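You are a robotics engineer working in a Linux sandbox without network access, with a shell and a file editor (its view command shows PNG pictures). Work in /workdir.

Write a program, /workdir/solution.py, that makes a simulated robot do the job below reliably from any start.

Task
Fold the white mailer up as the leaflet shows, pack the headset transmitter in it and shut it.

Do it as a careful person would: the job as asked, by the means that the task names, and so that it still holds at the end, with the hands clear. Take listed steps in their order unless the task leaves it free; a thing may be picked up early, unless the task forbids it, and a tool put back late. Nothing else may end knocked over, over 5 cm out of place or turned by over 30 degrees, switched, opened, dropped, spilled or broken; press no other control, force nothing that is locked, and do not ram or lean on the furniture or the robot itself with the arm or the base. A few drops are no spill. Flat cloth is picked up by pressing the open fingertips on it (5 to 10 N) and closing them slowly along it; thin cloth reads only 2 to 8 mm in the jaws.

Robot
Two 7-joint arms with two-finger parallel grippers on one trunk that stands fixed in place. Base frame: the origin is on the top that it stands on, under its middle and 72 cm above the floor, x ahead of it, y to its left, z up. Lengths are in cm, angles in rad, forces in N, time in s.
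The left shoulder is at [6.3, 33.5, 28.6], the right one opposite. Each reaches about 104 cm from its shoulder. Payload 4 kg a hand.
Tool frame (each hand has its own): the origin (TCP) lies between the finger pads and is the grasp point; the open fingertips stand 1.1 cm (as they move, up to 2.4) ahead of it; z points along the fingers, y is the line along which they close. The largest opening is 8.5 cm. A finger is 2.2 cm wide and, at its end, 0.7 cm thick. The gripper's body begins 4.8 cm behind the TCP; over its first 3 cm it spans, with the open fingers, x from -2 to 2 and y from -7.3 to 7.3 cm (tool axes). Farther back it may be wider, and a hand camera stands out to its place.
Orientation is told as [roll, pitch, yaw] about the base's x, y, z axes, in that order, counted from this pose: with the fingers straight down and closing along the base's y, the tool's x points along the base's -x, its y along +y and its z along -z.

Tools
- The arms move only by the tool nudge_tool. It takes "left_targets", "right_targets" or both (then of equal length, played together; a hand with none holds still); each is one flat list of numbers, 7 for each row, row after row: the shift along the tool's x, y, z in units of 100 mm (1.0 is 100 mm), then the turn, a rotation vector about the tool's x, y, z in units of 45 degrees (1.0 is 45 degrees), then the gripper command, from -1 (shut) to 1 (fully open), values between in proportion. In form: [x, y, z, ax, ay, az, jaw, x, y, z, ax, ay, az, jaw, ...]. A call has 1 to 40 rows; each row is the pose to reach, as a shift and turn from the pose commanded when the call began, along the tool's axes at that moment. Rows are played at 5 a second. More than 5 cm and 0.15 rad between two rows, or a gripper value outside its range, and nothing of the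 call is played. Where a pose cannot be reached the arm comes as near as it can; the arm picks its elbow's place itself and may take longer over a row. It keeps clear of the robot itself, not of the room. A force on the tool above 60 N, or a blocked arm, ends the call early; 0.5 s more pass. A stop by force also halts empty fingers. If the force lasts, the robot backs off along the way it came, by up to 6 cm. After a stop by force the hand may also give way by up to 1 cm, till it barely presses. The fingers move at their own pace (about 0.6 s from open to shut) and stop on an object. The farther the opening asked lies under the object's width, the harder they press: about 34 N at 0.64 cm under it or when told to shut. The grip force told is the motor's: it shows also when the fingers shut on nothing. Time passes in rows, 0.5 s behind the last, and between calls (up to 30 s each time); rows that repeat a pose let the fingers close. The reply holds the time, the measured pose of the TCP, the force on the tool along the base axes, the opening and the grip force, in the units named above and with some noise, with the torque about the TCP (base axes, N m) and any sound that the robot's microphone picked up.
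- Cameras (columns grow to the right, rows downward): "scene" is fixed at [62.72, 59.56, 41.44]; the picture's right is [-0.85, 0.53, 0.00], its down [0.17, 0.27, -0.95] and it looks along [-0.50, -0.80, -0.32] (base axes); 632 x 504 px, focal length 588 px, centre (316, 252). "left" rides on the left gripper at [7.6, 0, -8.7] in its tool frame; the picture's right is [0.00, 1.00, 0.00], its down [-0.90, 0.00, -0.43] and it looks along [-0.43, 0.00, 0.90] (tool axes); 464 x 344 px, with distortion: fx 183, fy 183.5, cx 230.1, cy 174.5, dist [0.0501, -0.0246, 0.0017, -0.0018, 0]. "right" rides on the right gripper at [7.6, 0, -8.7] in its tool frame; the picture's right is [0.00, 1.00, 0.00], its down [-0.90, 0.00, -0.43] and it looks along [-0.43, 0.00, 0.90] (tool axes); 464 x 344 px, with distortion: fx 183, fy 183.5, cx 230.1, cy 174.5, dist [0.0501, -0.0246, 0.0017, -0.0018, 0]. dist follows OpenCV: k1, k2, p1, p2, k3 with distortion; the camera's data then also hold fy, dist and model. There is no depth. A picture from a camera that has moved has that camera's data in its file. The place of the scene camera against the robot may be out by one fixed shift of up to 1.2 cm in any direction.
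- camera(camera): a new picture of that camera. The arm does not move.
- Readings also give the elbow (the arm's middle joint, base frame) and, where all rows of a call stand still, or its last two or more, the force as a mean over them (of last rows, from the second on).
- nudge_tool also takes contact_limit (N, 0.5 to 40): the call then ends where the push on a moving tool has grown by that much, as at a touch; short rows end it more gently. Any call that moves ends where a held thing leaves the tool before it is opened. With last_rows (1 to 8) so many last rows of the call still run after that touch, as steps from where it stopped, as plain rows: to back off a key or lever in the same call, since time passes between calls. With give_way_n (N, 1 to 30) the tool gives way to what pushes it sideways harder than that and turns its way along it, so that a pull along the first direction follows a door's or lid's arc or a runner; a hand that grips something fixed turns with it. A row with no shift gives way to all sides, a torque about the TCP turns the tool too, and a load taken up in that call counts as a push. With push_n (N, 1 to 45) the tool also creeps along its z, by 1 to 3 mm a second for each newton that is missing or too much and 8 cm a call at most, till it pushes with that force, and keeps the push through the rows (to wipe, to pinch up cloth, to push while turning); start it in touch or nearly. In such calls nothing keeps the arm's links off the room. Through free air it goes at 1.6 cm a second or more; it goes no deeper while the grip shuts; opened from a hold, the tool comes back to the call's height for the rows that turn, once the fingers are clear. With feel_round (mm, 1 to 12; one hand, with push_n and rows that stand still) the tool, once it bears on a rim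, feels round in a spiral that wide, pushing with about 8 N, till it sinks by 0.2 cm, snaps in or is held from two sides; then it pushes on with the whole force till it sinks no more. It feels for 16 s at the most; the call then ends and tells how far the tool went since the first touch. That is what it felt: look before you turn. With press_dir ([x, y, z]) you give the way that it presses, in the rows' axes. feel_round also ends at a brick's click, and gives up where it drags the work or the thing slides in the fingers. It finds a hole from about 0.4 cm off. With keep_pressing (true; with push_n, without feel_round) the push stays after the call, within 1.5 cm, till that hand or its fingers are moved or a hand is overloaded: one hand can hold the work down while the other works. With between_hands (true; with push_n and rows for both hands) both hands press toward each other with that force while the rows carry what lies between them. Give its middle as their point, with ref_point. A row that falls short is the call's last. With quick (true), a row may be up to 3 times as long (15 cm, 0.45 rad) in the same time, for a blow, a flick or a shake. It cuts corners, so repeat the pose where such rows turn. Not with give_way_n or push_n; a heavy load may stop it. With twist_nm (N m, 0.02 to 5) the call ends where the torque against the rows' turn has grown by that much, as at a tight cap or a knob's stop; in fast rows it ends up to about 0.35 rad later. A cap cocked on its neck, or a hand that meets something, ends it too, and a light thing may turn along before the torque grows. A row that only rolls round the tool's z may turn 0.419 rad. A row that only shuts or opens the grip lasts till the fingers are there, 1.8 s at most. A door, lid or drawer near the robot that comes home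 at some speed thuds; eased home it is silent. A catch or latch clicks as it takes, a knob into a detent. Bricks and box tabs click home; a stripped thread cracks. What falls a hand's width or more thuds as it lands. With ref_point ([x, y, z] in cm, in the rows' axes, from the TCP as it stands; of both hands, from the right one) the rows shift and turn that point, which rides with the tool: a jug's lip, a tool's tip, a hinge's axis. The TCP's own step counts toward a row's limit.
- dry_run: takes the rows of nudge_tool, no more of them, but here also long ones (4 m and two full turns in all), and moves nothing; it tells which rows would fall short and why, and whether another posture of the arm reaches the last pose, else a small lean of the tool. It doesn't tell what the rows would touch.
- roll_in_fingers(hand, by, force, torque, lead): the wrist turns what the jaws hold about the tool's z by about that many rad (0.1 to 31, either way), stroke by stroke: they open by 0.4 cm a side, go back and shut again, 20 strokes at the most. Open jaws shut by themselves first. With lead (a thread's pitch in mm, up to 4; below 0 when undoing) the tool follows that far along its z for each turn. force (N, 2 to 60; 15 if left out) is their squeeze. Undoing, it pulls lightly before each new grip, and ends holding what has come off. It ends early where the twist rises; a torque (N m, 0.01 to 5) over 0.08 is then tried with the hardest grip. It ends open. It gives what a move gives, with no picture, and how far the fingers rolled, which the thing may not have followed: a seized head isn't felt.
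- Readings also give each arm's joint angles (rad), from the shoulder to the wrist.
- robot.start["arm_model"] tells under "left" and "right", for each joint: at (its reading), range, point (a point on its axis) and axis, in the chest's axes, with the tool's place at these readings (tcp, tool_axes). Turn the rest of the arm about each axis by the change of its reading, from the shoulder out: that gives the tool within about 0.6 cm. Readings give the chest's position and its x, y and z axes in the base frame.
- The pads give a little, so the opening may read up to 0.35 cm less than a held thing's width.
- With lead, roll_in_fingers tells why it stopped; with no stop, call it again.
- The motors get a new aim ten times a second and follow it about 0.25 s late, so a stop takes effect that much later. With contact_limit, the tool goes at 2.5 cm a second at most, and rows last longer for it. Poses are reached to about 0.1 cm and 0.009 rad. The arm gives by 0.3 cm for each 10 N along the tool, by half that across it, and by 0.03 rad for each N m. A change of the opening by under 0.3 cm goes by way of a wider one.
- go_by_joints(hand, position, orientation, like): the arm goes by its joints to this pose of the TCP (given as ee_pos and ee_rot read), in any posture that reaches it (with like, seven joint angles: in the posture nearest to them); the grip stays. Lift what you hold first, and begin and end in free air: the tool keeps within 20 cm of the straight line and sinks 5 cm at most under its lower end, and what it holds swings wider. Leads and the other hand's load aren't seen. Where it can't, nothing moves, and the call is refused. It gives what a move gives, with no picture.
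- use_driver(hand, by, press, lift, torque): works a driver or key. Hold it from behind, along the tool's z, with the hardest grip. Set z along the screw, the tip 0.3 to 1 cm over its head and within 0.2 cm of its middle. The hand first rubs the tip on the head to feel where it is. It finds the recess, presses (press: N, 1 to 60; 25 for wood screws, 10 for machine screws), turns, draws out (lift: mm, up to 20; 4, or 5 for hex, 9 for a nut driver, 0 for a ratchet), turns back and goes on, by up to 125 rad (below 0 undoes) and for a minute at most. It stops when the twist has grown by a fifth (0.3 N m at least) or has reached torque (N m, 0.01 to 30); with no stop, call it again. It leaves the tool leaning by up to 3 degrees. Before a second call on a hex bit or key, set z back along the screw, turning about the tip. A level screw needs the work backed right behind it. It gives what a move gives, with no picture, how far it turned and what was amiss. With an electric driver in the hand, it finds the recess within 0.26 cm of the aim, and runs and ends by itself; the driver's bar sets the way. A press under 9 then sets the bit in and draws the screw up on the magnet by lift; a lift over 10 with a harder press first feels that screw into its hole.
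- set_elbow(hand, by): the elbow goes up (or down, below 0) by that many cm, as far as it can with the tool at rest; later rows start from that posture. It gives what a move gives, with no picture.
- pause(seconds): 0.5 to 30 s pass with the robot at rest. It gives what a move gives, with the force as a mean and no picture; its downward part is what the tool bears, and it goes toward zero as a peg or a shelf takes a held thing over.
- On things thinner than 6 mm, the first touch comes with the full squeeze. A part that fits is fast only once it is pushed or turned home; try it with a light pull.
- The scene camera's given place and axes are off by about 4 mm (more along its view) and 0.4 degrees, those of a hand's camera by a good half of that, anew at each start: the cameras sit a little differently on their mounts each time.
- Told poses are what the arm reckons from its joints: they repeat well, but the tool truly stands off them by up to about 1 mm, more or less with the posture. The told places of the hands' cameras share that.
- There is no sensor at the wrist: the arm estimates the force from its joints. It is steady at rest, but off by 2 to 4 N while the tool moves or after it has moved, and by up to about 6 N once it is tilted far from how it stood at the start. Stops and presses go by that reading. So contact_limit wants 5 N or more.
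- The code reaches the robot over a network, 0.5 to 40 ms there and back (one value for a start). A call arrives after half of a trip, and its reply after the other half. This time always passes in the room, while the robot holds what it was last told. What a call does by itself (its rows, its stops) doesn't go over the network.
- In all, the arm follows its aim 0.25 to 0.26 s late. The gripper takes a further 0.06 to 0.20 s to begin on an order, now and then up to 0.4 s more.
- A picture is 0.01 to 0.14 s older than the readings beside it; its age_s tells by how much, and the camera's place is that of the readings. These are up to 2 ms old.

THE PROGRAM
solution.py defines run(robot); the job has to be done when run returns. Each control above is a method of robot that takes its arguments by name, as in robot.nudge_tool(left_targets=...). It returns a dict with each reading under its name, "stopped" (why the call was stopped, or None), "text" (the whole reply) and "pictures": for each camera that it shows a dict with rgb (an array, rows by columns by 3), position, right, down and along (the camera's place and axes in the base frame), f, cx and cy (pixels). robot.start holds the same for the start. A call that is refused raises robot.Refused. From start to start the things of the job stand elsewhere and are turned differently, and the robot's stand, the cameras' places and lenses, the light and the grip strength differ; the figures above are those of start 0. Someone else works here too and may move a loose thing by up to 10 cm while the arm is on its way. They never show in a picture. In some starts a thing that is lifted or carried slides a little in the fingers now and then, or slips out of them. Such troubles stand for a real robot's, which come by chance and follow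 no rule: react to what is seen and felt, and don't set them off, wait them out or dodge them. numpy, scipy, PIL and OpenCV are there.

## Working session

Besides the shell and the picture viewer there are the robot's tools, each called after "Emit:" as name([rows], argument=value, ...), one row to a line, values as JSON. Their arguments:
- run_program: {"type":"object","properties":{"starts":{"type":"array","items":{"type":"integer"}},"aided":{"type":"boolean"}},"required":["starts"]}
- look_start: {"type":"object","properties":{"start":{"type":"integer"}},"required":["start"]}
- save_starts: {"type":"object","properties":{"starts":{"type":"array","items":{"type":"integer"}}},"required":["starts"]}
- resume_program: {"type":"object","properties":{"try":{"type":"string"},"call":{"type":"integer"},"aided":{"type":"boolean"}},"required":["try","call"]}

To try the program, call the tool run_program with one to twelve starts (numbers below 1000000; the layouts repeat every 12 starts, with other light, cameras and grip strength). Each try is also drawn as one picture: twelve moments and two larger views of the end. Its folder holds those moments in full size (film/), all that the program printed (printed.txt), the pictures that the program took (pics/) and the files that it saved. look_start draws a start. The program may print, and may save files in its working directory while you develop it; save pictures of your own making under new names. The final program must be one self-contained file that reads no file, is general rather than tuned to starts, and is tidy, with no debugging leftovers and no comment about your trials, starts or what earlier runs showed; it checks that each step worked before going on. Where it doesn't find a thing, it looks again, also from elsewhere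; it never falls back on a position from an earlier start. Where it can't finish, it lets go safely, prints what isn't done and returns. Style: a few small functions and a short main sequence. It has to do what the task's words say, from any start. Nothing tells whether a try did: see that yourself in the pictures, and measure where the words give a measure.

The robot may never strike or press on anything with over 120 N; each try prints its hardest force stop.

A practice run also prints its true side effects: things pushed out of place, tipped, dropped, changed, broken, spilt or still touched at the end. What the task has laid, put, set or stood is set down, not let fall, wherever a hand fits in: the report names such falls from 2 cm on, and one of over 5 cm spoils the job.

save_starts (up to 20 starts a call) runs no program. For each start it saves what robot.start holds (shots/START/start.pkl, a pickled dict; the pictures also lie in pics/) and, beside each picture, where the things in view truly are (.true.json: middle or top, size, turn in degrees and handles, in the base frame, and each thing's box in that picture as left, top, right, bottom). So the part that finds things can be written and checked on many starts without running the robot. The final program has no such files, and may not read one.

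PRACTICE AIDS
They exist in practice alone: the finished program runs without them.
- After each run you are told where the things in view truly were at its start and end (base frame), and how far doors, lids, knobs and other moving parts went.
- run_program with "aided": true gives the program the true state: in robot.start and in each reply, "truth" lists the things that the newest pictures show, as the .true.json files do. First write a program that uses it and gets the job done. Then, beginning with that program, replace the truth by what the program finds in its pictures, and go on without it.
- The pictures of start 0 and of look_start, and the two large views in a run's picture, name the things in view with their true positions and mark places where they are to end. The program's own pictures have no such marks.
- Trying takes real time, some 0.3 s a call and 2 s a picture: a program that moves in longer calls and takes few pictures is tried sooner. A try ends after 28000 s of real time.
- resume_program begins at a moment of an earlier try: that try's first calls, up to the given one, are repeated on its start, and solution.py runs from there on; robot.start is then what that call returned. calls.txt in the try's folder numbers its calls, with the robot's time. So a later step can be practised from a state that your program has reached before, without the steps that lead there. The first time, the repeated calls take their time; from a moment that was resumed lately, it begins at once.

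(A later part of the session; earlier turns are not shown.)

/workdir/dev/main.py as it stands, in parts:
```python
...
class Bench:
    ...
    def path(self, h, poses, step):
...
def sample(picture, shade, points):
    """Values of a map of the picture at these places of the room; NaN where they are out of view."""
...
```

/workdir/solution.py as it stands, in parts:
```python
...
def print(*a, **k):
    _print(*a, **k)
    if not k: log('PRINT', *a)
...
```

```bash
cd /workdir; grep -H "shows" runs/037_start*/log.txt | grep -v "TRUE\|UP" | awk '{print $1,$3,$4}' | sed 's#runs/037_##; s#/log.txt:##' | tr '\n' ';'; echo; sed -n '/mark 2/,$p' runs/037_start67/log.txt | head -30; echo; sed -n '/mark 10/,/mark 11/p' runs/037_start66/log.txt
```

```text
start60 WINGS 0.04;start60 PACKED False;start60 PACKED True;start60 FRONT 0.86;start61 WINGS 0.06;start61 PACKED False;start61 PACKED True;start61 FRONT 0.95;start62 WINGS 0.11;start62 PACKED False;start62 PACKED True;start62 FRONT 0.95;start63 WINGS 0.15;start63 PACKED False;start63 PACKED True;start63 FRONT 0.85;start64 WINGS 0.08;start64 PACKED False;start64 PACKED True;start64 FRONT 0.94;start65 WINGS 0.19;start65 PACKED False;start65 PACKED True;start65 FRONT 0.92;start66 WINGS 0.16;start66 PACKED False;start66 PACKED False;start66 PACKED False;start66 PACKED True;start66 FRONT 0.77;start68 WINGS 0.16;start68 PACKED False;start68 PACKED True;start68 FRONT 0.58;start69 WINGS 0.05;start69 PACKED False;start69 PACKED True;start69 FRONT 0.21;start69 FRONT -0.10;start69 FRONT -0.25;start69 FRONT 0.07;start69 FRONT -0.45;start70 WINGS 0.14;start70 PACKED False;start70 PACKED True;start70 FRONT 0.11;start70 FRONT 0.03;start70 FRONT 0.14;start70 FRONT -0.01;start70 FRONT -0.06;start71 WINGS 0.21;start71 PACKED False;start71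 PACKED True;start71 FRONT 0.82;
=== mark 2 crease the back wall call 35 t 60.6 shift [-0.01  0.27 -0.2 ] 19:38:59
[37] see FLAPS 24.24 10.73 -1.1 q=0.91  E [ 13. -14.] | 
[39] press:185 r lag[0.1  0.02 0.79] F16 g8.56 q4=1.83 | 
[42] pause | 
[47] press:185 r lag[ 0.11 -0.01  0.54] F12 g8.56 q4=1.87 | 
[50] see FLAPS 25.21 10.03 -5.0 q=0.30  E [ 22. -17.] | 
[52] see FLAPS 24.82 11.32 1.5 q=0.32  E [ 21. -19.] | 
[54] see FLAPS 24.69 11.62 -3.0 q=0.33  E [ 20. -20.] | 
[56] see FLAPS 24.80 11.42 -1.1 q=0.40  E [ 19. -20.] | 
PRINT Could not crease the back wall: the mailer was not found
[65] see FLAPS 24.21 10.43 -1.1 q=0.16  E [ 22. -17.] | 
[67] see FLAPS 24.72 10.13 -3.7 q=0.30  E [ 21. -19.] | 
[69] see FLAPS 24.74 11.19 1.0 q=0.34  E [ 20. -20.] | 
[71] see FLAPS 24.80 11.41 -1.2 q=0.38  E [ 19. -20.] | 
PRINT Could not crease the back wall: the mailer was not found
[80] see FLAPS 24.21 11.15 -1.2 q=0.14  E [ 22. -17.] | 
[82] see FLAPS 24.80 10.17 -4.0 q=0.31  E [ 20. -18.] | 
[84] see FLAPS 24.65 11.18 0.8 q=0.33  E [ 20. -20.] | 
[86] see FLAPS 24.80 11.08 -0.8 q=0.36  E [ 19. -20.] | 
PRINT Could not crease the back wall: the mailer was not found
[95] see FLAPS 24.25 10.39 -1.0 q=0.18  E [ 22. -17.] | 
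[97] see FLAPS 24.80 11.78 -3.7 q=0.30  E [ 21. -19.] | 
[99] see FLAPS 25.11 11.62 -1.2 q=0.37  E [ 20. -20.] | 
[101] see FLAPS 24.80 11.47 -1.0 q=0.40  E [ 19. -20.] | 
PRINT Could not crease the back wall: the mailer was not found
[110] see FLAPS 24.25 10.51 -1.2 q=0.17  E [ 22. -17.] | 
[112] see FLAPS 24.90 11.32 1.9 q=0.35  E [ 21. -19.] | 
[114] see FLAPS 24.64 11.67 -3.0 q=0.31  E [ 20. -20.] | 
[116] see FLAPS 24.75 9.83 -1.1 q=0.40  E [ 19. -20.] | 
PRINT Could not crease the back wall: the mailer was not found

=== mark 10 pack the transmitter call 223 t 437.9 shift [-0.24  0.12 -0.2 ] 19:57:00
[225] see BOX 24.35 5.05 0.9 q=0.83  E [ 10. -16.] | 
   shows PACKED False
[228] see TRANSMITTER 17.92 -25.16 36.9 q=0.91  E [ 13. -25.] | 
[230] see TRANSMITTER 17.93 -25.20 36.3 q=0.87  E [ 15. -22.] | 
[232] see TRANSMITTER 17.94 -25.20 36.3 q=0.92  E [ 22. -17.] | 
[241] see TRANSMITTER 22.25 -12.41 0.6 q=0.97  E [  9. -23.] | 
[243] see TRANSMITTER 22.20 -12.42 -0.9 q=0.98  E [ 14. -16.] | 
[248] set_down:750 r lag[-0.03  0.18  0.26] F10 g4.80 q4=1.91 | 
[249] set_down:751 r lag[0.   0.19 1.07] F28 g4.80 q4=1.92 | 
[250] set_down:752 r lag[0.   0.22 1.08] F1 g5.45 q4=1.92 | 
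[254] see BOX 21.94 16.72 10.9 q=0.72  E [ 12. -17.] | 
[256] see BOX 21.98 16.66 11.0 q=0.82  E [12. -9.] | 
   shows PACKED False
PRINT Could not pack the transmitter: the transmitter is not in the box
[266] see BOX 21.97 16.66 10.9 q=0.81  E [12. -9.] | 
[273] see BOX 24.09 5.04 0.4 q=0.83  E [ 12. -17.] | 
   shows PACKED False
[276] see TRANSMITTER 24.85 -7.85 89.8 q=0.80  E [ 14. -27.] | 
[278] see TRANSMITTER 24.85 -7.76 90.4 q=0.74  E [ 15. -23.] | 
[280] see TRANSMITTER 24.89 -7.78 89.5 q=0.75  E [ 19. -18.] | 
[291] see BOX 23.92 5.00 0.3 q=0.79  E [ 11. -17.] | 
   shows PACKED True
   done | 
=== mark 11 shut the lid call 293 t 526.2 shift [-0.24  0.12 -0.2 ] 19:59:56
```

```bash
cd /workdir && ls runs/037_start67/pics | tr '\n' ' '; echo; ls runs/037_start69/pics | grep png | tail -20 | tr '\n' ' '; echo; ls runs/037_start70/pics | grep png| tail -20 | tr '\n' ' '; cat dev/mont.py
```

```text
000_left.json 000_left.png 000_right.json 000_right.png 000_scene.json 000_scene.png 001_right.json 001_right.png 005_scene.json 005_scene.png 009_right.json 009_right.png 011_right.json 011_right.png 019_right.json 019_right.png 026_right.json 026_right.png 034_right.json 034_right.png 036_right.json 036_right.png 037_right.json 037_right.png 041_right.json 041_right.png 042_right.json 042_right.png 043_scene.json 043_scene.png 045_right.json 045_right.png 062_right.json 062_right.png 065_right.json 065_right.png 067_right.json 067_right.png 069_right.json 069_right.png 080_right.json 080_right.png 082_right.json 082_right.png 084_right.json 084_right.png 087_right.json 087_right.png 097_right.json 097_right.png 100_right.json 100_right.png 102_right.json 102_right.png 104_right.json 104_right.png 114_right.json 114_right.png 117_right.json 117_right.png 119_right.json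 119_right.png 121_right.json 121_right.png 131_right.json 131_right.png 133_right.json 133_right.png 136_right.json 136_right.png 138_right.json 138_right.png 
264_right.png 265_right.png 267_right.png 269_right.png 271_right.png 281_right.png 283_right.png 294_right.png 295_right.png 296_scene.png 298_right.png 320_right.png 331_right.png 351_right.png 362_right.png 382_right.png 393_right.png 413_right.png 424_right.png 444_right.png 
260_right.png 261_right.png 263_right.png 265_right.png 267_right.png 277_right.png 279_right.png 290_right.png 291_right.png 292_scene.png 294_right.png 317_right.png 327_right.png 348_right.png 358_right.png 379_right.png 389_right.png 409_right.png 420_right.png 440_right.png import sys
from PIL import Image, ImageDraw
def mont(files, out, cols=2, scale=1.0, crop=None):
    ims=[Image.open(f).convert('RGB') for f in files]
    if crop: ims=[i.crop(crop) for i in ims]
    ims=[i.resize((int(i.width*scale),int(i.height*scale)),Image.LANCZOS) for i in ims]
    w=max(i.width for i in ims);h=max(i.height for i in ims)
    W=Image.new('RGB',(w*min(cols,len(ims)),h*((len(ims)+cols-1)//cols)))
    for k,i in enumerate(ims):
        ImageDraw.Draw(i).text((3,3),files[k].split('/')[-1][:-4],fill=(255,255,0))
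        W.paste(i,((k%cols)*w,(k//cols)*h))
    W.save(out)
if __name__=='__main__':
    import argparse
    a=argparse.ArgumentParser();a.add_argument('f',nargs='+');a.add_argument('-c',type=int,default=2);a.add_argument('-s',type=float,default=1);a.add_argument('-o',default='/tmp/a.png');a.add_argument('-r')
    a=a.parse_args();mont(a.f,a.o,a.c,a.s,tuple(map(int,a.r.split(','))) if a.r else None)
```

```bash
cd /workdir && python3 dev/mont.py runs/037_start69/pics/320_right.png runs/037_start70/pics/317_right.png $(ls runs/037_start68/pics/*_right.png | tail -1) $(ls runs/037_start61/pics/*_right.png | tail -1) runs/037_start67/pics/062_right.png runs/037_start67/pics/069_right.png -c 3 -s 1
```

```text
(no output)
```

View /tmp/a.png

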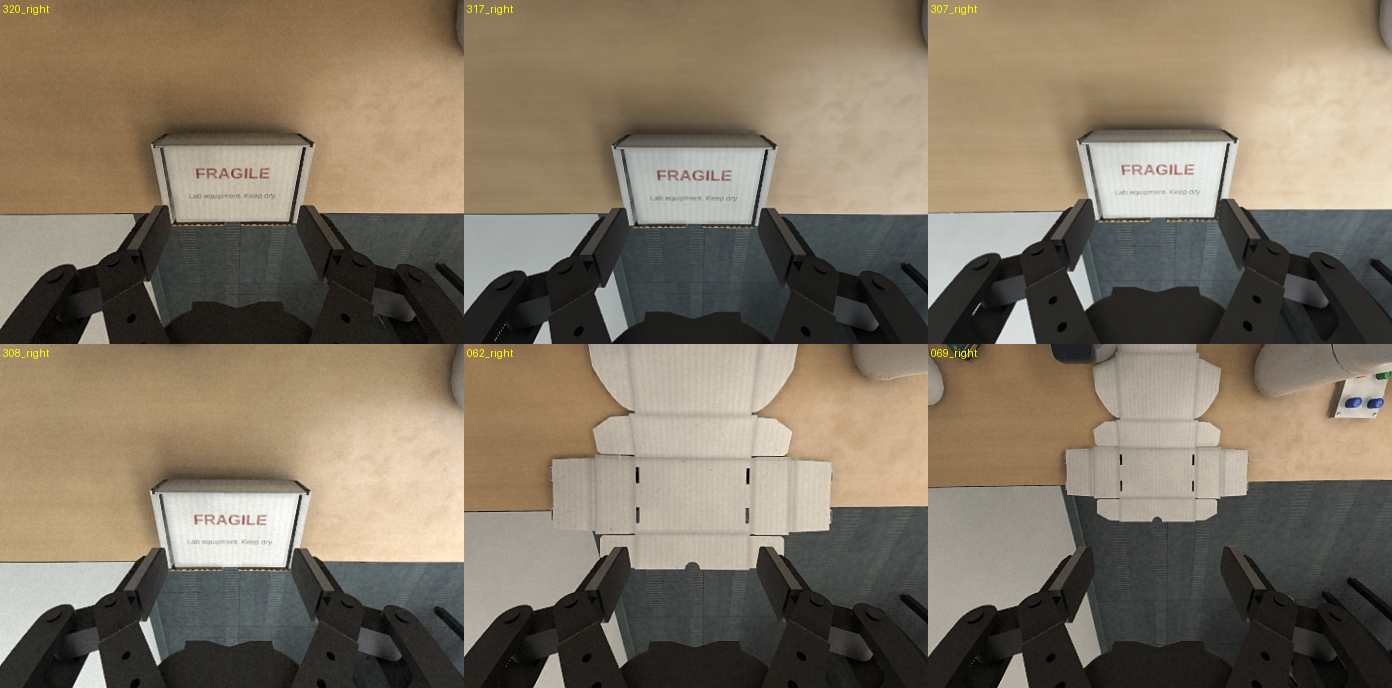

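View /workdir/runs/037_start67/film.png

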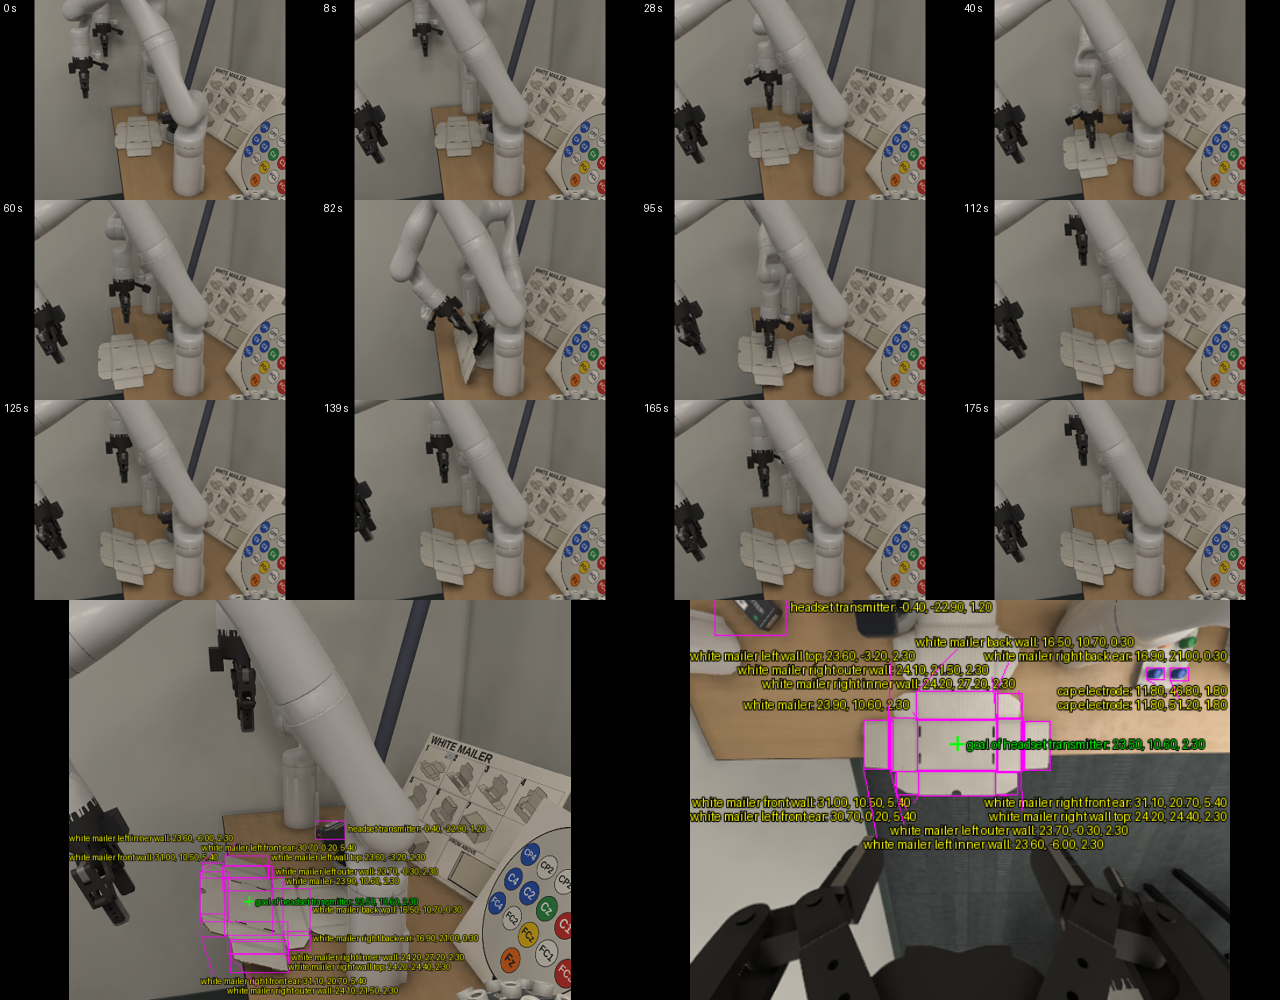

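```bash
cd /workdir && ls runs/037_start66/pics | grep png | tail -22 | tr '\n' ' '; ls runs/037_start66/film runs/037_start67/film; sed -n 268,285p runs/037_start66/calls.txt | cut -c1-200; for r in 029_start7 033_start31 034_start43 030_start19; do echo == $r; sed -n '/mark 2/,/mark 3/p' runs/$r/log.txt | cut -c1-200; done
```

```text
258_right.png 259_right.png 261_right.png 263_right.png 265_right.png 274_right.png 276_right.png 288_right.png 290_right.png 291_right.png 301_right.png 308_right.png 309_right.png 311_right.png 313_right.png 315_right.png 327_right.png 328_right.png 329_scene.png 331_right.png 353_right.png 354_scene.png runs/037_start66/film:
00_0s.png
01_24s.png
02_66s.png
03_96s.png
04_128s.png
05_183s.png
06_231s.png
07_312s.png
08_380s.png
09_432s.png
10_558s.png
11_579s.png

runs/037_start67/film:
00_0s.png
01_8s.png
02_28s.png
03_40s.png
04_60s.png
05_82s.png
06_95s.png
07_112s.png
08_125s.png
09_139s.png
10_165s.png
11_175s.png
268 495.5 s nudge_tool
269 498.0 s nudge_tool
270 499.5 s nudge_tool
271 500.4 s nudge_tool
272 501.9 s nudge_tool
273 501.9 s camera
274 502.3 s camera
275 504.8 s nudge_tool
276 504.8 s camera
277 508.1 s nudge_tool
278 508.1 s camera
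279 509.7 s nudge_tool
280 509.7 s camera
281 511.1 s nudge_tool
282 513.0 s nudge_tool
283 513.7 s nudge_tool
284 516.4 s nudge_tool
285 517.5 s nudge_tool
== 029_start7
=== mark 2 crease the back wall call 35 t 56.8 shift [-0.07  0.13 -0.  ] 16:23:03
[37] see FLAPS 24.44 10.86 -1.2 q=0.85 err -0.12 -0.04 -0.1 | 
[39] press:182 r lag[-0.01  0.07  0.8 ] F19 g8.57 q4=1.83 | 
[41] crease_back:377 l lag[0.05 0.03 0.08] F5 g0.00 q4=2.15 | BW=111 FW=4 M=[17.4,11.1,5.1]/89/112 lid=1
[42] pause | 
[43] crease_back:379 l lag[0.02 0.02 0.05] F7 g0.00 q4=1.33 | BW=62 FW=2 M=[21.8,11.0,4.8]/89/62
[44] travel:169 l lag[-0.    0.08  0.  ] F3 g0.00 q4=1.74 | FW=1
[45] crease_back:381 r lag[-0.03 -0.02  0.02] F1 g8.51 q4=1.86 | BW=60 M=[21.9,11.0,4.7]/89/60
[46] press:181 r lag[-0.04  0.02 -0.05] F2 g8.51 q4=1.85 | BW=54 M=[24.8,10.9,0.5]/88/4 lid=0
[47] press:182 r lag[0.04 0.03 0.5 ] F12 g8.57 q4=1.86 | BW=53 M=[24.9,10.9,0.2]/88/0
[50] see FLAPS 24.72 10.86 -1.5 q=0.74 err -0.14 -0.04 0.2 | 
   shows WINGS 0.11
   done | 
=== mark 3 raise the front wall call 52 t 90.6 shift [-0.07  0.13 -0.  ] 16:24:24
== 033_start31
=== mark 2 crease the back wall call 35 t 60.4 shift [-0.13 -0.25  0.  ] 18:26:31
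[37] see FLAPS 24.17 11.00 -0.8 q=0.89 err -0.11 -0.10 -0.1 E [ 11. -13.] | 
[39] press:185 r lag[0.1  0.1  0.85] F19 g8.54 q4=1.83 | 
[41] crease_back:389 l lag[ 0.11  0.14 -0.04] F4 g0.00 q4=2.16 | BW=111 FW=5 M=[17.1,11.2,5.1]/89/112 lid=1
[42] pause | 
[43] crease_back:391 l lag[ 0.04  0.07 -0.04] F1 g0.00 q4=1.35 | BW=62 FW=2 M=[21.5,11.2,4.8]/89/62
[44] travel:172 l lag[0.07 0.02 0.06] F2 g0.00 q4=1.56 | FW=1
[45] crease_back:393 r lag[0.03 0.06 0.05] F2 g8.50 q4=1.85 | BW=59 M=[21.7,11.1,4.7]/89/60
[46] press:184 r lag[0.05 0.02 0.02] F2 g8.50 q4=1.85 | BW=53 M=[24.5,11.1,0.6]/89/5 lid=0
[47] press:185 r lag[0.12 0.07 0.53] F13 g8.54 q4=1.86 | M=[24.6,11.1,0.2]/89/0
[50] see FLAPS 24.51 11.00 -1.2 q=0.76 err -0.05 -0.10 -0.1 E [ 22. -17.] | 
   shows WINGS 0.14
   done | 
=== mark 3 raise the front wall call 52 t 98.9 shift [-0.13 -0.25  0.  ] 18:27:57
== 034_start43
=== mark 2 crease the back wall call 37 t 62.2 shift [0.1  0.14 0.  ] 18:56:57
[39] see FLAPS 24.80 10.47 -1.4 q=0.86  E [ 13. -14.] | 
[41] press:185 r lag[0.02 0.05 0.89] F21 g8.55 q4=1.84 | 
[44] pause | 
[49] press:185 r lag[-0.05  0.    0.56] F15 g8.55 q4=1.87 | 
[52] see FLAPS 25.23 10.42 -2.6 q=0.71  E [ 22. -17.] | 
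   shows WINGS 0.04
   done | 
=== mark 3 raise the front wall call 54 t 100.2 shift [0.1  0.14 0.  ] 18:58:04
== 030_start19
=== mark 2 crease the back wall call 35 t 66.0 shift [-0.13  0.22 -0.  ] 17:21:23
[37] see FLAPS 24.52 10.96 -0.5 q=0.92 err 0.06 -0.16 0.1 | 
[39] press:182 r lag[0.05 0.24 0.83] F21 g8.56 q4=1.83 | 
[41] crease_back:378 l lag[0.09 0.01 0.16] F3 g0.00 q4=2.14 | BW=110 FW=5 M=[17.4,11.2,5.1]/89/111 lid=1
[42] pause | M=[17.3,11.2,5.1]/89/111
[43] crease_back:380 l lag[-0.    0.11 -0.  ] F0 g0.00 q4=1.34 | BW=62 FW=2 M=[21.6,11.2,4.9]/89/63
[44] travel:169 l lag[-0.04  0.05  0.08] F2 g0.00 q4=1.56 | FW=1 M=[21.7,11.2,4.8]/89/62
[45] crease_back:382 r lag[0.05 0.11 0.  ] F2 g8.52 q4=1.86 | BW=59 M=[21.9,11.2,4.7]/89/59
[46] press:181 r lag[-0.05  0.14 -0.05] F2 g8.52 q4=1.85 | BW=54 M=[24.7,11.1,0.5]/89/4 lid=0
[47] press:182 r lag[0.02 0.14 0.55] F14 g8.56 q4=1.85 | M=[24.7,11.1,0.2]/89/0
[50] see FLAPS 24.80 10.99 -0.5 q=0.76 err 0.12 -0.11 0.6 | 
   shows WINGS 0.07
   done | 
=== mark 3 raise the front wall call 52 t 103.2 shift [-0.13  0.22 -0.  ] 17:23:02
```

```bash
cd /workdir && python3 - <<'E'
from PIL import Image
import glob
a=Image.open('runs/037_start67/film/06_95s.png'); print(a.size)
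b=Image.open('runs/037_start67/film/11_175s.png')
c=Image.open('runs/037_start67/pics/069_right.png')
w,h=a.size
cr=(int(w*.25),int(h*.45),int(w*.65),int(h*.9))
A=a.crop(cr).resize((560,504),Image.LANCZOS);B=b.crop(cr).resize((560,504),Image.LANCZOS)
C=c.crop((100,0,330,100)).resize((690,300),Image.LANCZOS)
W=Image.new('RGB',(1400,850));W.paste(A,(0,0));W.paste(B,(560,0));W.paste(C,(0,505))
W.paste(Image.open('runs/037_start66/pics/288_right.png'),(700,505))
W.save('/tmp/a.png')
E
```

```text
(640, 400)
```

View /tmp/a.png

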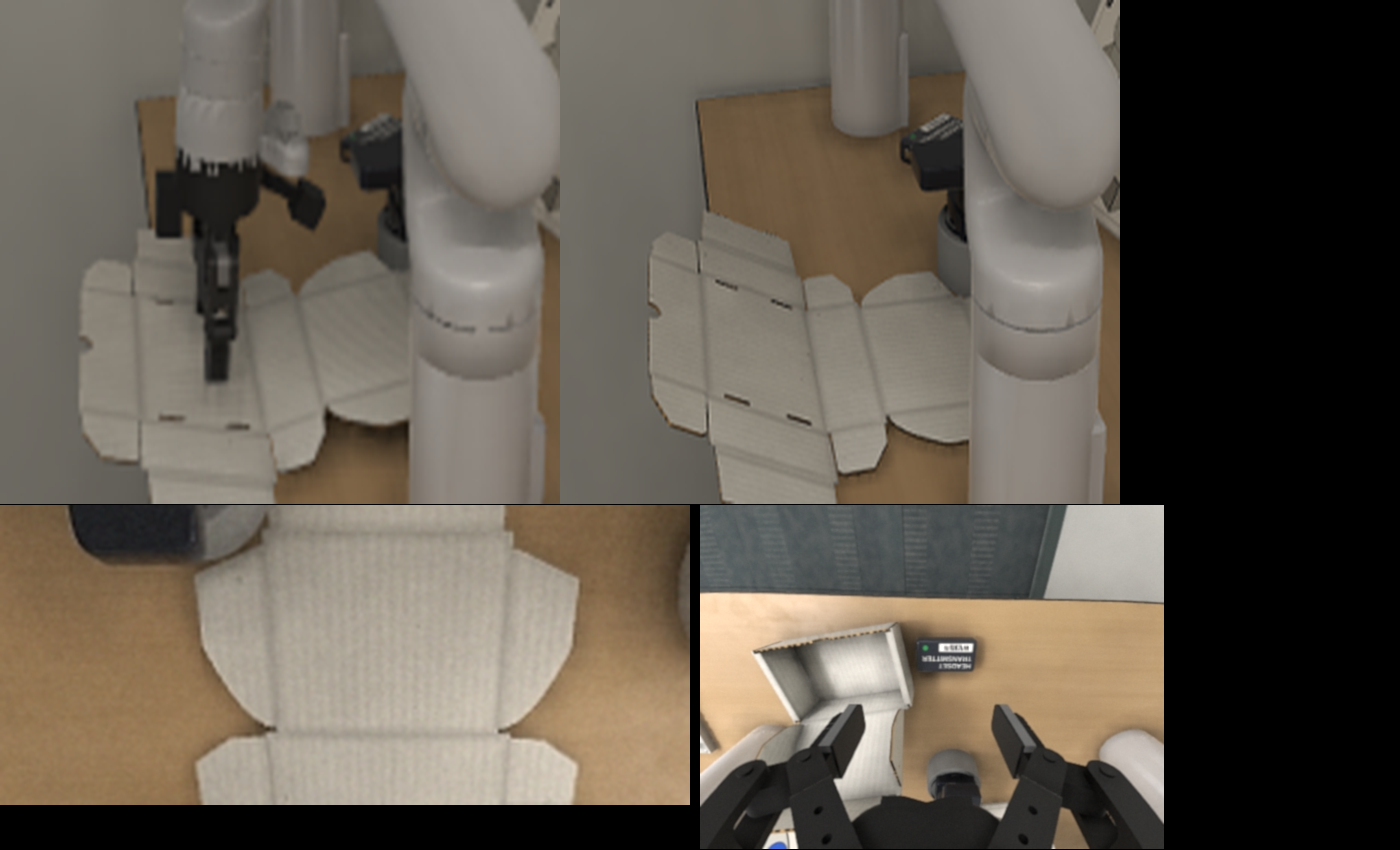

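```bash
cd /workdir && cat > /tmp/mast.py <<'E'
import json,sys,glob,numpy as np,cv2
from PIL import Image
sys.path.insert(0,'dev')
import main as M
def load(f):
    d=json.load(open(f.replace('.png','.json'))); d={k:(np.array(v) if isinstance(v,list) else v) for k,v in d.items()}
    d['rgb']=np.array(Image.open(f).convert('RGB')); return d
def ortho(p,z,xs=(-8,14),ys=(-11,11),r=20):
    X,Y=np.meshgrid(np.arange(xs[1],xs[0],-1/r),np.arange(ys[1],ys[0],-1/r),indexing='ij')
    P=np.stack([X,Y,np.full_like(X,z)],-1)
    im=np.nan_to_num(np.stack([M.sample(p,p['rgb'][...,c],P) for c in range(3)],-1)).astype(np.uint8).copy()
    im=np.clip(255*(im/255.)**.6,0,255).astype(np.uint8)
    for x in range(-8,14,2):
        for y in range(-10,11,2):
            cv2.circle(im,(int((ys[1]-y)*r),int((xs[1]-x)*r)),3 if x==0 or y==0 else 1,(255,0,0),-1)
    return im
if __name__=='__main__':
    fs=sys.argv[1:]
    rows=[np.hstack([ortho(load(f),z) for z in (0,5,9)]) for f in fs]
    Image.fromarray(np.vstack(rows)).save('/tmp/a.png')
E
python3 - <<'E'
import json
print(json.load(open('/workdir/runs/037_start66/pics/288_right.json')))
E
python3 /tmp/mast.py runs/037_start66/pics/288_right.png runs/037_start66/pics/274_right.png
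for f in runs/03[347]_start*/log.txt; do echo -n "$(echo $f | cut -c6-16) "; sed -n '/mark 2/,/mark 7/p' $f | grep -E "see (FLAPS|SIDE)" | awk '{printf "%s/%s/%s ", $4,$5,$6}' | cut -c1-150; echo; done | grep -v '^$'
```

```text
{'position': [32.89, 5.21, 26.66], 'right': [0.0197, -0.9998, 0.0033], 'down': [-0.9019, -0.0163, 0.4316], 'along': [-0.4315, -0.0115, -0.9021], 'f': 183.0, 'cx': 230.1, 'cy': 174.5, 'fy': 183.5, 'dist': [0.0501, -0.0246, 0.0017, -0.0018, 0], 'model': 'radial', 'age_s': 0.04}
033_start24 28.85/10.67/-0.7 29.10/10.72/-0.6 29.18/10.72/-0.7 29.09/10.76/-0.1 29.38/10.85/0.9 29.33/10.96/0.8 
033_start25 28.44/9.95/-1.2 28.68/9.95/-1.2 28.68/9.95/-1.2 28.68/10.04/-0.7 28.92/10.13/0.4 28.87/10.31/-0.1 
033_start26 29.06/10.14/-1.1 29.30/10.19/-1.2 29.29/10.19/-1.2 29.29/10.28/-0.8 29.82/10.27/1.3 29.86/10.61/0.9 
033_start27 29.59/10.60/-0.7 29.83/10.65/-0.7 29.91/10.65/-0.7 29.77/10.69/0.1 30.36/10.88/2.1 29.29/10.74/-0.3 29.34/10.93/-0.8 
033_start28 29.86/10.31/-1.1 30.06/10.40/-1.1 30.15/10.39/-1.0 30.07/10.48/-0.3 30.51/10.57/1.6 29.47/10.58/-0.3 29.36/10.78/-1.0 
033_start29 29.35/10.65/-0.4 29.65/10.76/-0.4 29.66/10.71/-0.5 29.68/10.80/-0.1 30.12/10.75/2.0 29.21/10.61/-0.1 29.21/10.85/-2.2 
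033_start30 30.24/10.23/-1.3 30.48/10.22/-1.3 30.52/10.27/-1.3 29.37/10.39/-0.4 29.24/10.54/0.6 29.56/10.58/1.5 29.55/10.68/1.0 
033_start31 24.17/11.00/-0.8 24.51/11.00/-1.2 24.50/11.00/-1.2 24.41/11.11/-0.4 24.80/11.20/1.3 24.80/11.33/0.6 
033_start32 29.89/10.33/-0.9 30.08/10.33/-0.9 30.08/10.33/-0.9 29.90/10.48/0.7 30.59/10.57/3.1 29.26/10.54/-0.3 29.26/10.68/-0.8 
033_start33 29.03/10.74/-0.2 29.28/10.74/-0.0 29.28/10.78/-0.1 29.04/11.03/2.4 29.49/11.14/4.3 29.33/10.36/2.3 29.33/10.51/2.0 
033_start34 29.18/10.34/-1.0 29.39/10.34/-1.0 29.39/10.29/-1.0 29.41/10.38/-0.4 30.21/10.53/2.3 29.54/10.49/0.0 29.58/10.69/-0.3 
033_start35 29.38/10.43/-1.0 29.66/10.42/-1.0 29.65/10.42/-1.0 29.36/10.67/1.4 29.86/10.76/3.3 29.39/10.27/1.1 29.38/10.42/0.2 
034_start36 29.54/10.98/-0.2 29.74/10.99/-0.3 29.73/11.03/-0.1 29.65/11.14/0.8 29.99/11.10/2.1 29.89/11.38/1.4 
034_start37 29.19/10.63/-0.9 29.48/10.63/-0.8 29.48/10.68/-0.8 29.39/10.77/-0.0 29.74/10.81/1.6 29.79/11.00/1.0 
034_start38 29.71/10.48/-1.0 29.96/10.43/-1.0 29.96/10.43/-0.8 29.96/10.58/-0.2 30.56/10.69/2.2 29.26/10.59/-0.3 29.25/10.74/-1.0 
034_start39 29.14/10.70/-0.7 29.38/10.74/-0.7 29.43/10.74/-0.7 29.39/10.83/-0.2 29.88/10.87/1.6 29.92/11.06/1.1 
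034_start40 28.66/10.32/0.7 28.81/10.41/0.7 28.81/10.41/0.7 28.53/10.61/3.1 28.76/10.34/2.0 28.95/10.38/2.5 28.99/10.47/1.8 
034_start41 29.38/10.63/-0.3 29.54/10.54/-0.2 29.59/10.58/-0.2 29.60/10.73/0.3 29.95/10.74/1.5 29.99/10.93/0.8 
034_start42 30.33/10.40/-1.1 30.53/10.35/-1.1 30.53/10.39/-1.1 30.49/10.44/-0.2 31.05/10.59/1.9 29.60/10.59/-0.8 29.64/10.84/-1.1 
034_start43 24.80/10.47/-1.4 25.23/10.42/-2.6 25.26/10.42/-2.5 24.46/10.45/-0.4 24.46/10.56/-0.0 24.86/10.61/1.6 24.90/10.75/1.1 
034_start44 29.49/10.32/-1.0 29.83/10.27/-1.0 29.78/10.31/-0.9 29.78/10.36/-0.4 30.43/10.47/2.1 29.96/10.50/0.2 29.91/10.87/-0.2 
034_start45 29.37/10.45/-0.9 29.66/10.45/-1.0 29.60/10.45/-1.0 29.56/10.60/0.0 29.82/10.64/1.1 29.81/10.78/0.8 
034_start46 29.74/10.34/-1.1 29.99/10.34/-1.1 30.03/10.34/-1.2 29.94/10.43/-0.6 30.75/10.52/2.2 29.54/10.65/-0.7 29.49/10.80/-1.0 
034_start47 29.99/10.59/-1.7 30.19/10.59/-1.8 30.23/10.59/-1.8 29.50/10.70/0.3 29.41/10.85/1.1 30.22/10.96/4.0 29.50/10.21/0.6 29.45/10.49/0.3 
037_start60 29.45/10.96/-0.4 29.68/11.00/-0.3 29.68/10.96/-0.3 29.64/11.05/0.1 30.17/11.10/2.0 29.35/10.75/0.1 29.35/10.94/-0.4 
037_start61 29.05/10.50/-1.2 29.33/10.51/-1.3 29.37/10.51/-1.1 29.24/10.62/-0.2 29.40/10.66/0.8 29.40/10.86/0.4 
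037_start62 30.13/10.63/-0.4 30.32/10.63/-0.4 30.36/10.63/-0.4 30.27/10.72/0.6 30.77/10.83/2.2 29.45/10.70/-0.8 29.54/10.90/-1.4 
037_start63 29.05/10.36/-0.6 29.34/10.36/-0.7 29.35/10.36/-0.6 29.31/10.45/0.0 29.47/10.45/1.3 29.51/10.59/0.9 
037_start64 29.05/10.36/-0.9 29.25/10.41/-0.8 29.29/10.41/-0.8 29.25/10.46/-0.1 29.84/10.55/1.7 29.26/10.54/0.1 29.21/10.68/-0.5 
037_start65 29.37/10.50/-1.0 29.61/10.55/-1.0 29.61/10.55/-1.0 29.52/10.66/0.1 29.88/10.75/1.4 29.72/11.04/1.1 
037_start66 29.26/10.29/-1.0 29.50/10.33/-1.2 29.53/10.33/-1.2 29.54/10.42/-0.7 29.89/10.46/0.7 29.84/10.55/0.0 
037_start67 24.24/10.73/-1.1 25.21/10.03/-5.0 24.82/11.32/1.5 24.69/11.62/-3.0 24.80/11.42/-1.1 24.21/10.43/-1.1 24.72/10.13/-3.7 24.74/11.19/1.0 24.80/11.41/-1.2
037_start68 29.64/10.24/-1.4 29.93/10.28/-1.4 29.88/10.24/-1.4 29.88/10.35/-0.8 30.36/10.44/1.3 30.31/10.51/0.7 
037_start69 29.73/11.15/-0.4 29.88/11.20/-0.2 29.98/11.20/-0.5 29.94/11.29/0.2 30.43/11.29/1.8 29.35/10.74/-0.7 29.39/10.93/-1.2 
037_start70 29.29/10.17/-1.1 29.49/10.21/-1.1 29.49/10.16/-1.1 29.41/10.31/-0.1 30.00/10.35/1.9 29.28/10.59/-0.6 29.32/10.82/-0.9 
037_start71 29.79/10.45/-1.3 30.03/10.49/-1.3 30.03/10.45/-1.3 29.99/10.54/-0.7 30.49/10.58/1.4 29.30/10.59/-0.3 29.30/10.83/-0.7 
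```

View /tmp/a.png

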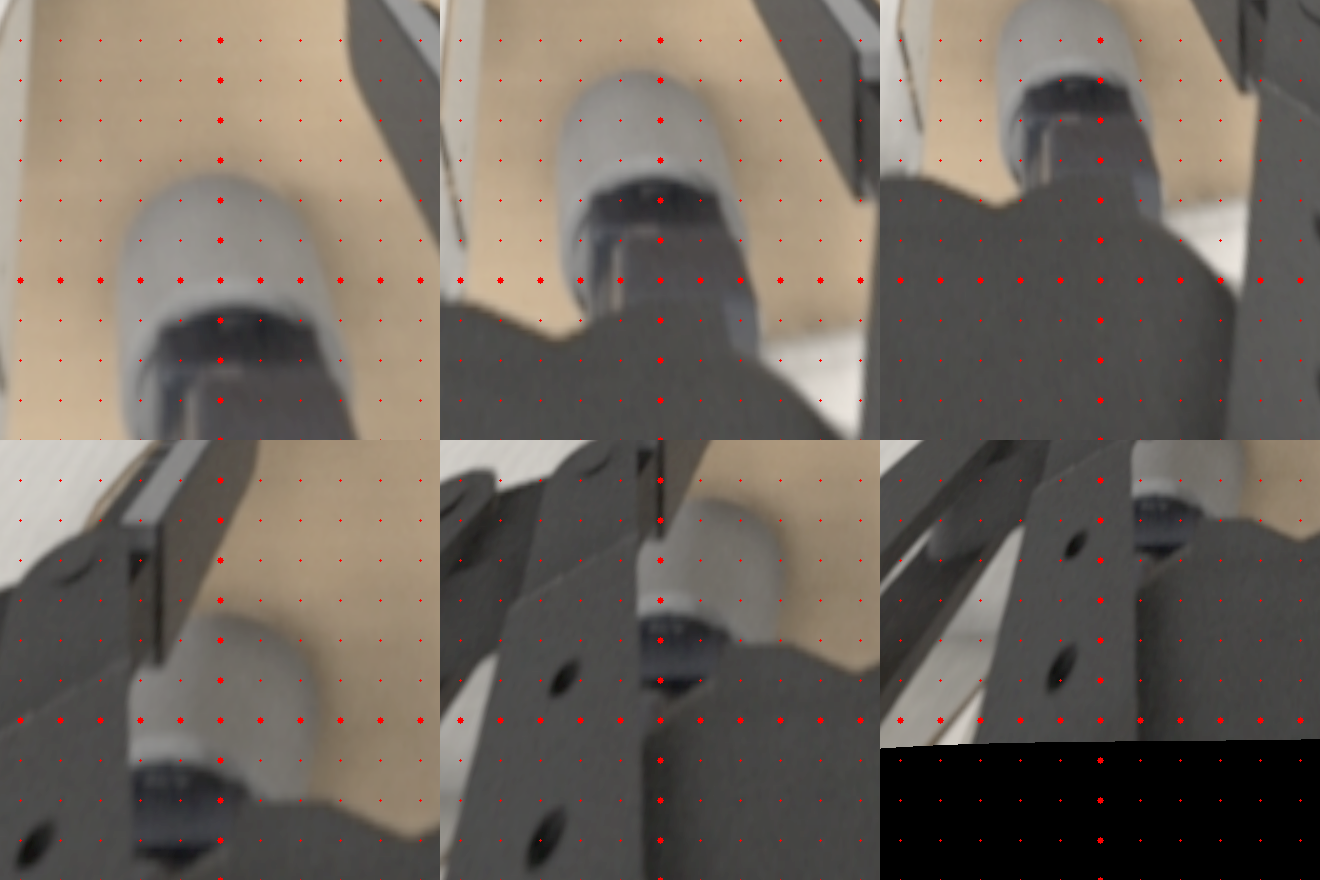

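```bash
cd /workdir && python3 /tmp/mast.py runs/037_start67/pics/069_right.png runs/037_start67/pics/037_right.png  && cp /tmp/a.png /tmp/b.png && python3 - <<'E'
from PIL import Image
W=Image.new('RGB',(1320,440+500))
W.paste(Image.open('/tmp/b.png').crop((0,0,1320,440)),(0,0))
for k,s in enumerate((62,66,67)):
    im=Image.open(f'/workdir/runs/037_start{s}/pics/000_scene.png')
    W.paste(im.crop((190,230,410,480)).resize((440,500),Image.LANCZOS),(440*k,440))
W.save('/tmp/a.png')
E
```

```text
(no output)
```

View /tmp/a.png

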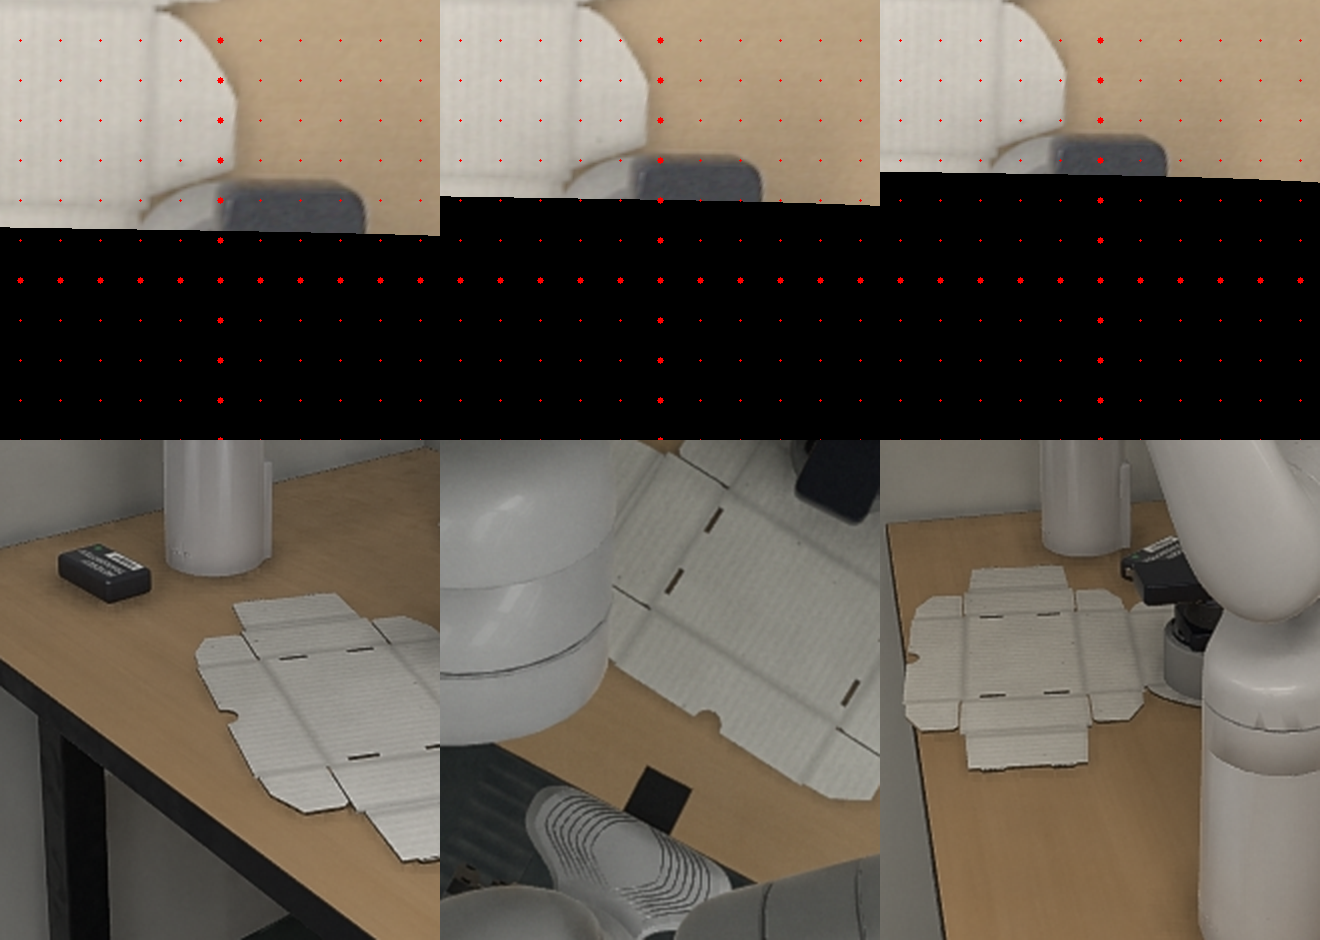

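```bash
cd /workdir && cat dev/fake.py; python3 dev/fake.py 26.7 2>&1 | head -60
```

```text
"""kinematic dry run: wrist distance, hand-hand clearance, row limits"""
import sys, pickle
exec(open('/workdir/dev/main.py').read())
edge=float(sys.argv[1]); T=Frame(*map(float,sys.argv[2:5])) if len(sys.argv)>2 else Frame(23.2,-35.9,133)
st=pickle.load(open('/workdir/shots/0/start.pkl','rb'))
class R:
    start=st; Refused=KeyError
rec={}; TIME=[0]
FINE=np.r_[BALLS,[[0,0,0,1.3],[0,2.8,-3,2],[0,-2.8,-3,2],[0,0,-7,3.8],[0,0,-13,4.6],[0,0,-24,4.6]]]
def where():
    f=sys._getframe(2)
    while f.f_code.co_name in('move','shift','travel','press','pinch','let_go','park_left'): f=f.f_back
    return '%s:%d'%(f.f_code.co_name,f.f_lineno)
def move(s,h,*poses,step=3.,still=0,carrying=False):
    path=s.path(h,poses+poses[-1:]*still,step); TIME[0]+=len(path)/5+.5; w=(cur,where(),h)
    o='left' if h=='right' else 'right'; po,Ro,_=s.aim[o]; co=po+FINE[:,:3]@Ro.T
    for p,Q,g in path:
        c=p+FINE[:,:3]@Q.T
        hh=(np.linalg.norm(c[:,None]-co[None],axis=2)-FINE[:,3][:,None]-FINE[:,3][None]).min()
        mast=min(min(np.linalg.norm(c[i]-[-.2*z,0,z])-1.8-FINE[i,3] for z in range(0,80,3)) for i in range(len(c)))
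        v=np.array([np.linalg.norm(p-31*Q[:,2]-SHOULDER[h]),hh,mast,3.05-abs(posture(h,p,Q)[6]),(c[:,1]-FINE[:,3]).min()+47.5])
        rec[w]=np.minimum(rec.get(w,v),v)
    s.aim[h]=path[-1]
Bench.move=move
def call(s,n,**k):
    TIME[0]+=k.get('seconds',3 if n=='go_by_joints' else 0); s.clicks+=1
    if n=='go_by_joints': print('   swing',cur,k['hand'],np.round(k['position'],1),np.round(k['like'],1)); s.now[k['hand']+'_joint angles']=k['like']
    return {'stopped':None}
Bench.call=call; Bench.picture=lambda s,c=None:None
Bench.pose=lambda s,h,p0=Bench.pose:(s.aim[h][:2] if hasattr(s,'aim') else p0(s,h))
expect=lambda *a:None; shows=lambda *a:0; true_up_camera=lambda a:find_mailer(a,BLANK,180)
P=[0]
def packed(a,b): return False
def match(p,t,shape,guess,spans):
    if shape is TABLE_CORNER: return Frame(edge,-47.5,0),1
    if shape is TRANSMITTER: return (T if spans[0]>20 else guess),1
    if shape is BLANK and a.box.x==edge-12: return Frame(17.4,-9.5,5),1
    return Frame(a.box.x,a.box.y,-1 if shape is BLANK else a.box.yaw),1
a=Bench(R)
for k,s in enumerate(STEPS):
    cur=k; s[1](a,*s[2:]); print(k,s[0],round(TIME[0]))
np.set_printoptions(precision=1,suppress=True)
print('wrist hands mast q7 wall')
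for w,v in rec.items():
    if (v<[26,1.5,3,.5,2]).any(): print(w,v)
   swing 0 left [43.4 33.  19. ] [-0.   0.4  0.   2.   0.   0.9  0. ]
0 find the table 8
   swing 1 right [15.7  0.  18.1] [ 1.3  0.4  0.   2.   0.   0.9 -1.3]
   swing 1 right [23.2 10.5 18.1] [1.2 0.4 0.  2.  0.  0.9 1.9]
1 lay out the blank 50
2 crease the back wall 81
3 raise the front wall 107
4 raise the back wall 141
   swing 5 right [25.2 10.5 18.1] [ 1.2  0.4  0.   2.   0.   0.9 -1.2]
5 fold the right side 255
6 fold the left side 351
7 fold the left wing 387
8 fold the right wing 415
9 crease the tuck flap 442
10 pack the transmitter 481
   swing 11 right [20.2  5.  15.1] [1.2 0.4 0.  2.  0.  0.9 1.9]
11 shut the lid 523
wrist hands mast q7 wall
(1, 'find_mailer:306', 'right') [33.9 16.6 12.4 -0.1 -0.2]
(5, 'fold_ear:453', 'right') [25.5 14.4 13.1  2.6 12.7]
(6, 'fold_ear:454', 'left') [26.5  0.1 24.   2.6 57.3]
(6, 'fold_ear:457', 'left') [26.5  0.8 25.3  2.6 58.3]
(6, 'roll_flap:502', 'left') [28.1 -0.3 26.5  2.4 57. ]
(6, 'roll_flap:505', 'left') [28.1  1.  27.   2.5 58.4]
(6, 'seat_tabs:512', 'left') [28.   1.1 27.   2.5 58.4]
(6, 'seat_tabs:514', 'left') [28.   1.1 27.   2.5 58.4]
(6, 'seat_tabs:515', 'left') [27.8  1.1 26.7  2.5 58.4]
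(6, 'seat_tabs:518', 'left') [27.8  1.1 26.8  2.5 58.4]
(6, 'seat_tabs:519', 'left') [28.   1.1 27.   2.5 58.4]
(6, 'seat_tabs:520', 'left') [29.1  1.3 27.8  2.5 58.4]
(8, 'fold_wing:597', 'left') [25.8 12.5 15.4  2.3 47.6]
(8, 'fold_wing:598', 'left') [25.7 12.5 15.4  2.4 47.7]
(8, 'fold_wing:604', 'left') [25.7 12.4 15.4  2.3 47.7]
(9, 'crease_tuck:628', 'left') [32.3  1.4 15.2  2.2 46.9]
(11, 'close_lid:652', 'left') [28.9  1.5 14.3  2.2 45.7]
(11, 'close_lid:654', 'left') [28.4  0.1 15.   2.2 45.7]
(11, 'close_lid:656', 'left') [27.7  1.1 20.3  2.3 45.7]
(11, 'close_lid:657', 'left') [29.4  1.4 20.6  2.2 45.9]
(11, 'close_lid:660', 'left') [26.6  0.3 19.4  2.2 45.9]
(11, 'close_lid:662', 'left') [26.7  0.4 19.5  2.3 45.9]
(11, 'close_lid:663', 'left') [28.2  0.4 20.2  2.3 45.9]
(11, 'shut:672', 'right') [31.5 25.7 12.6 -0.1 29. ]
```

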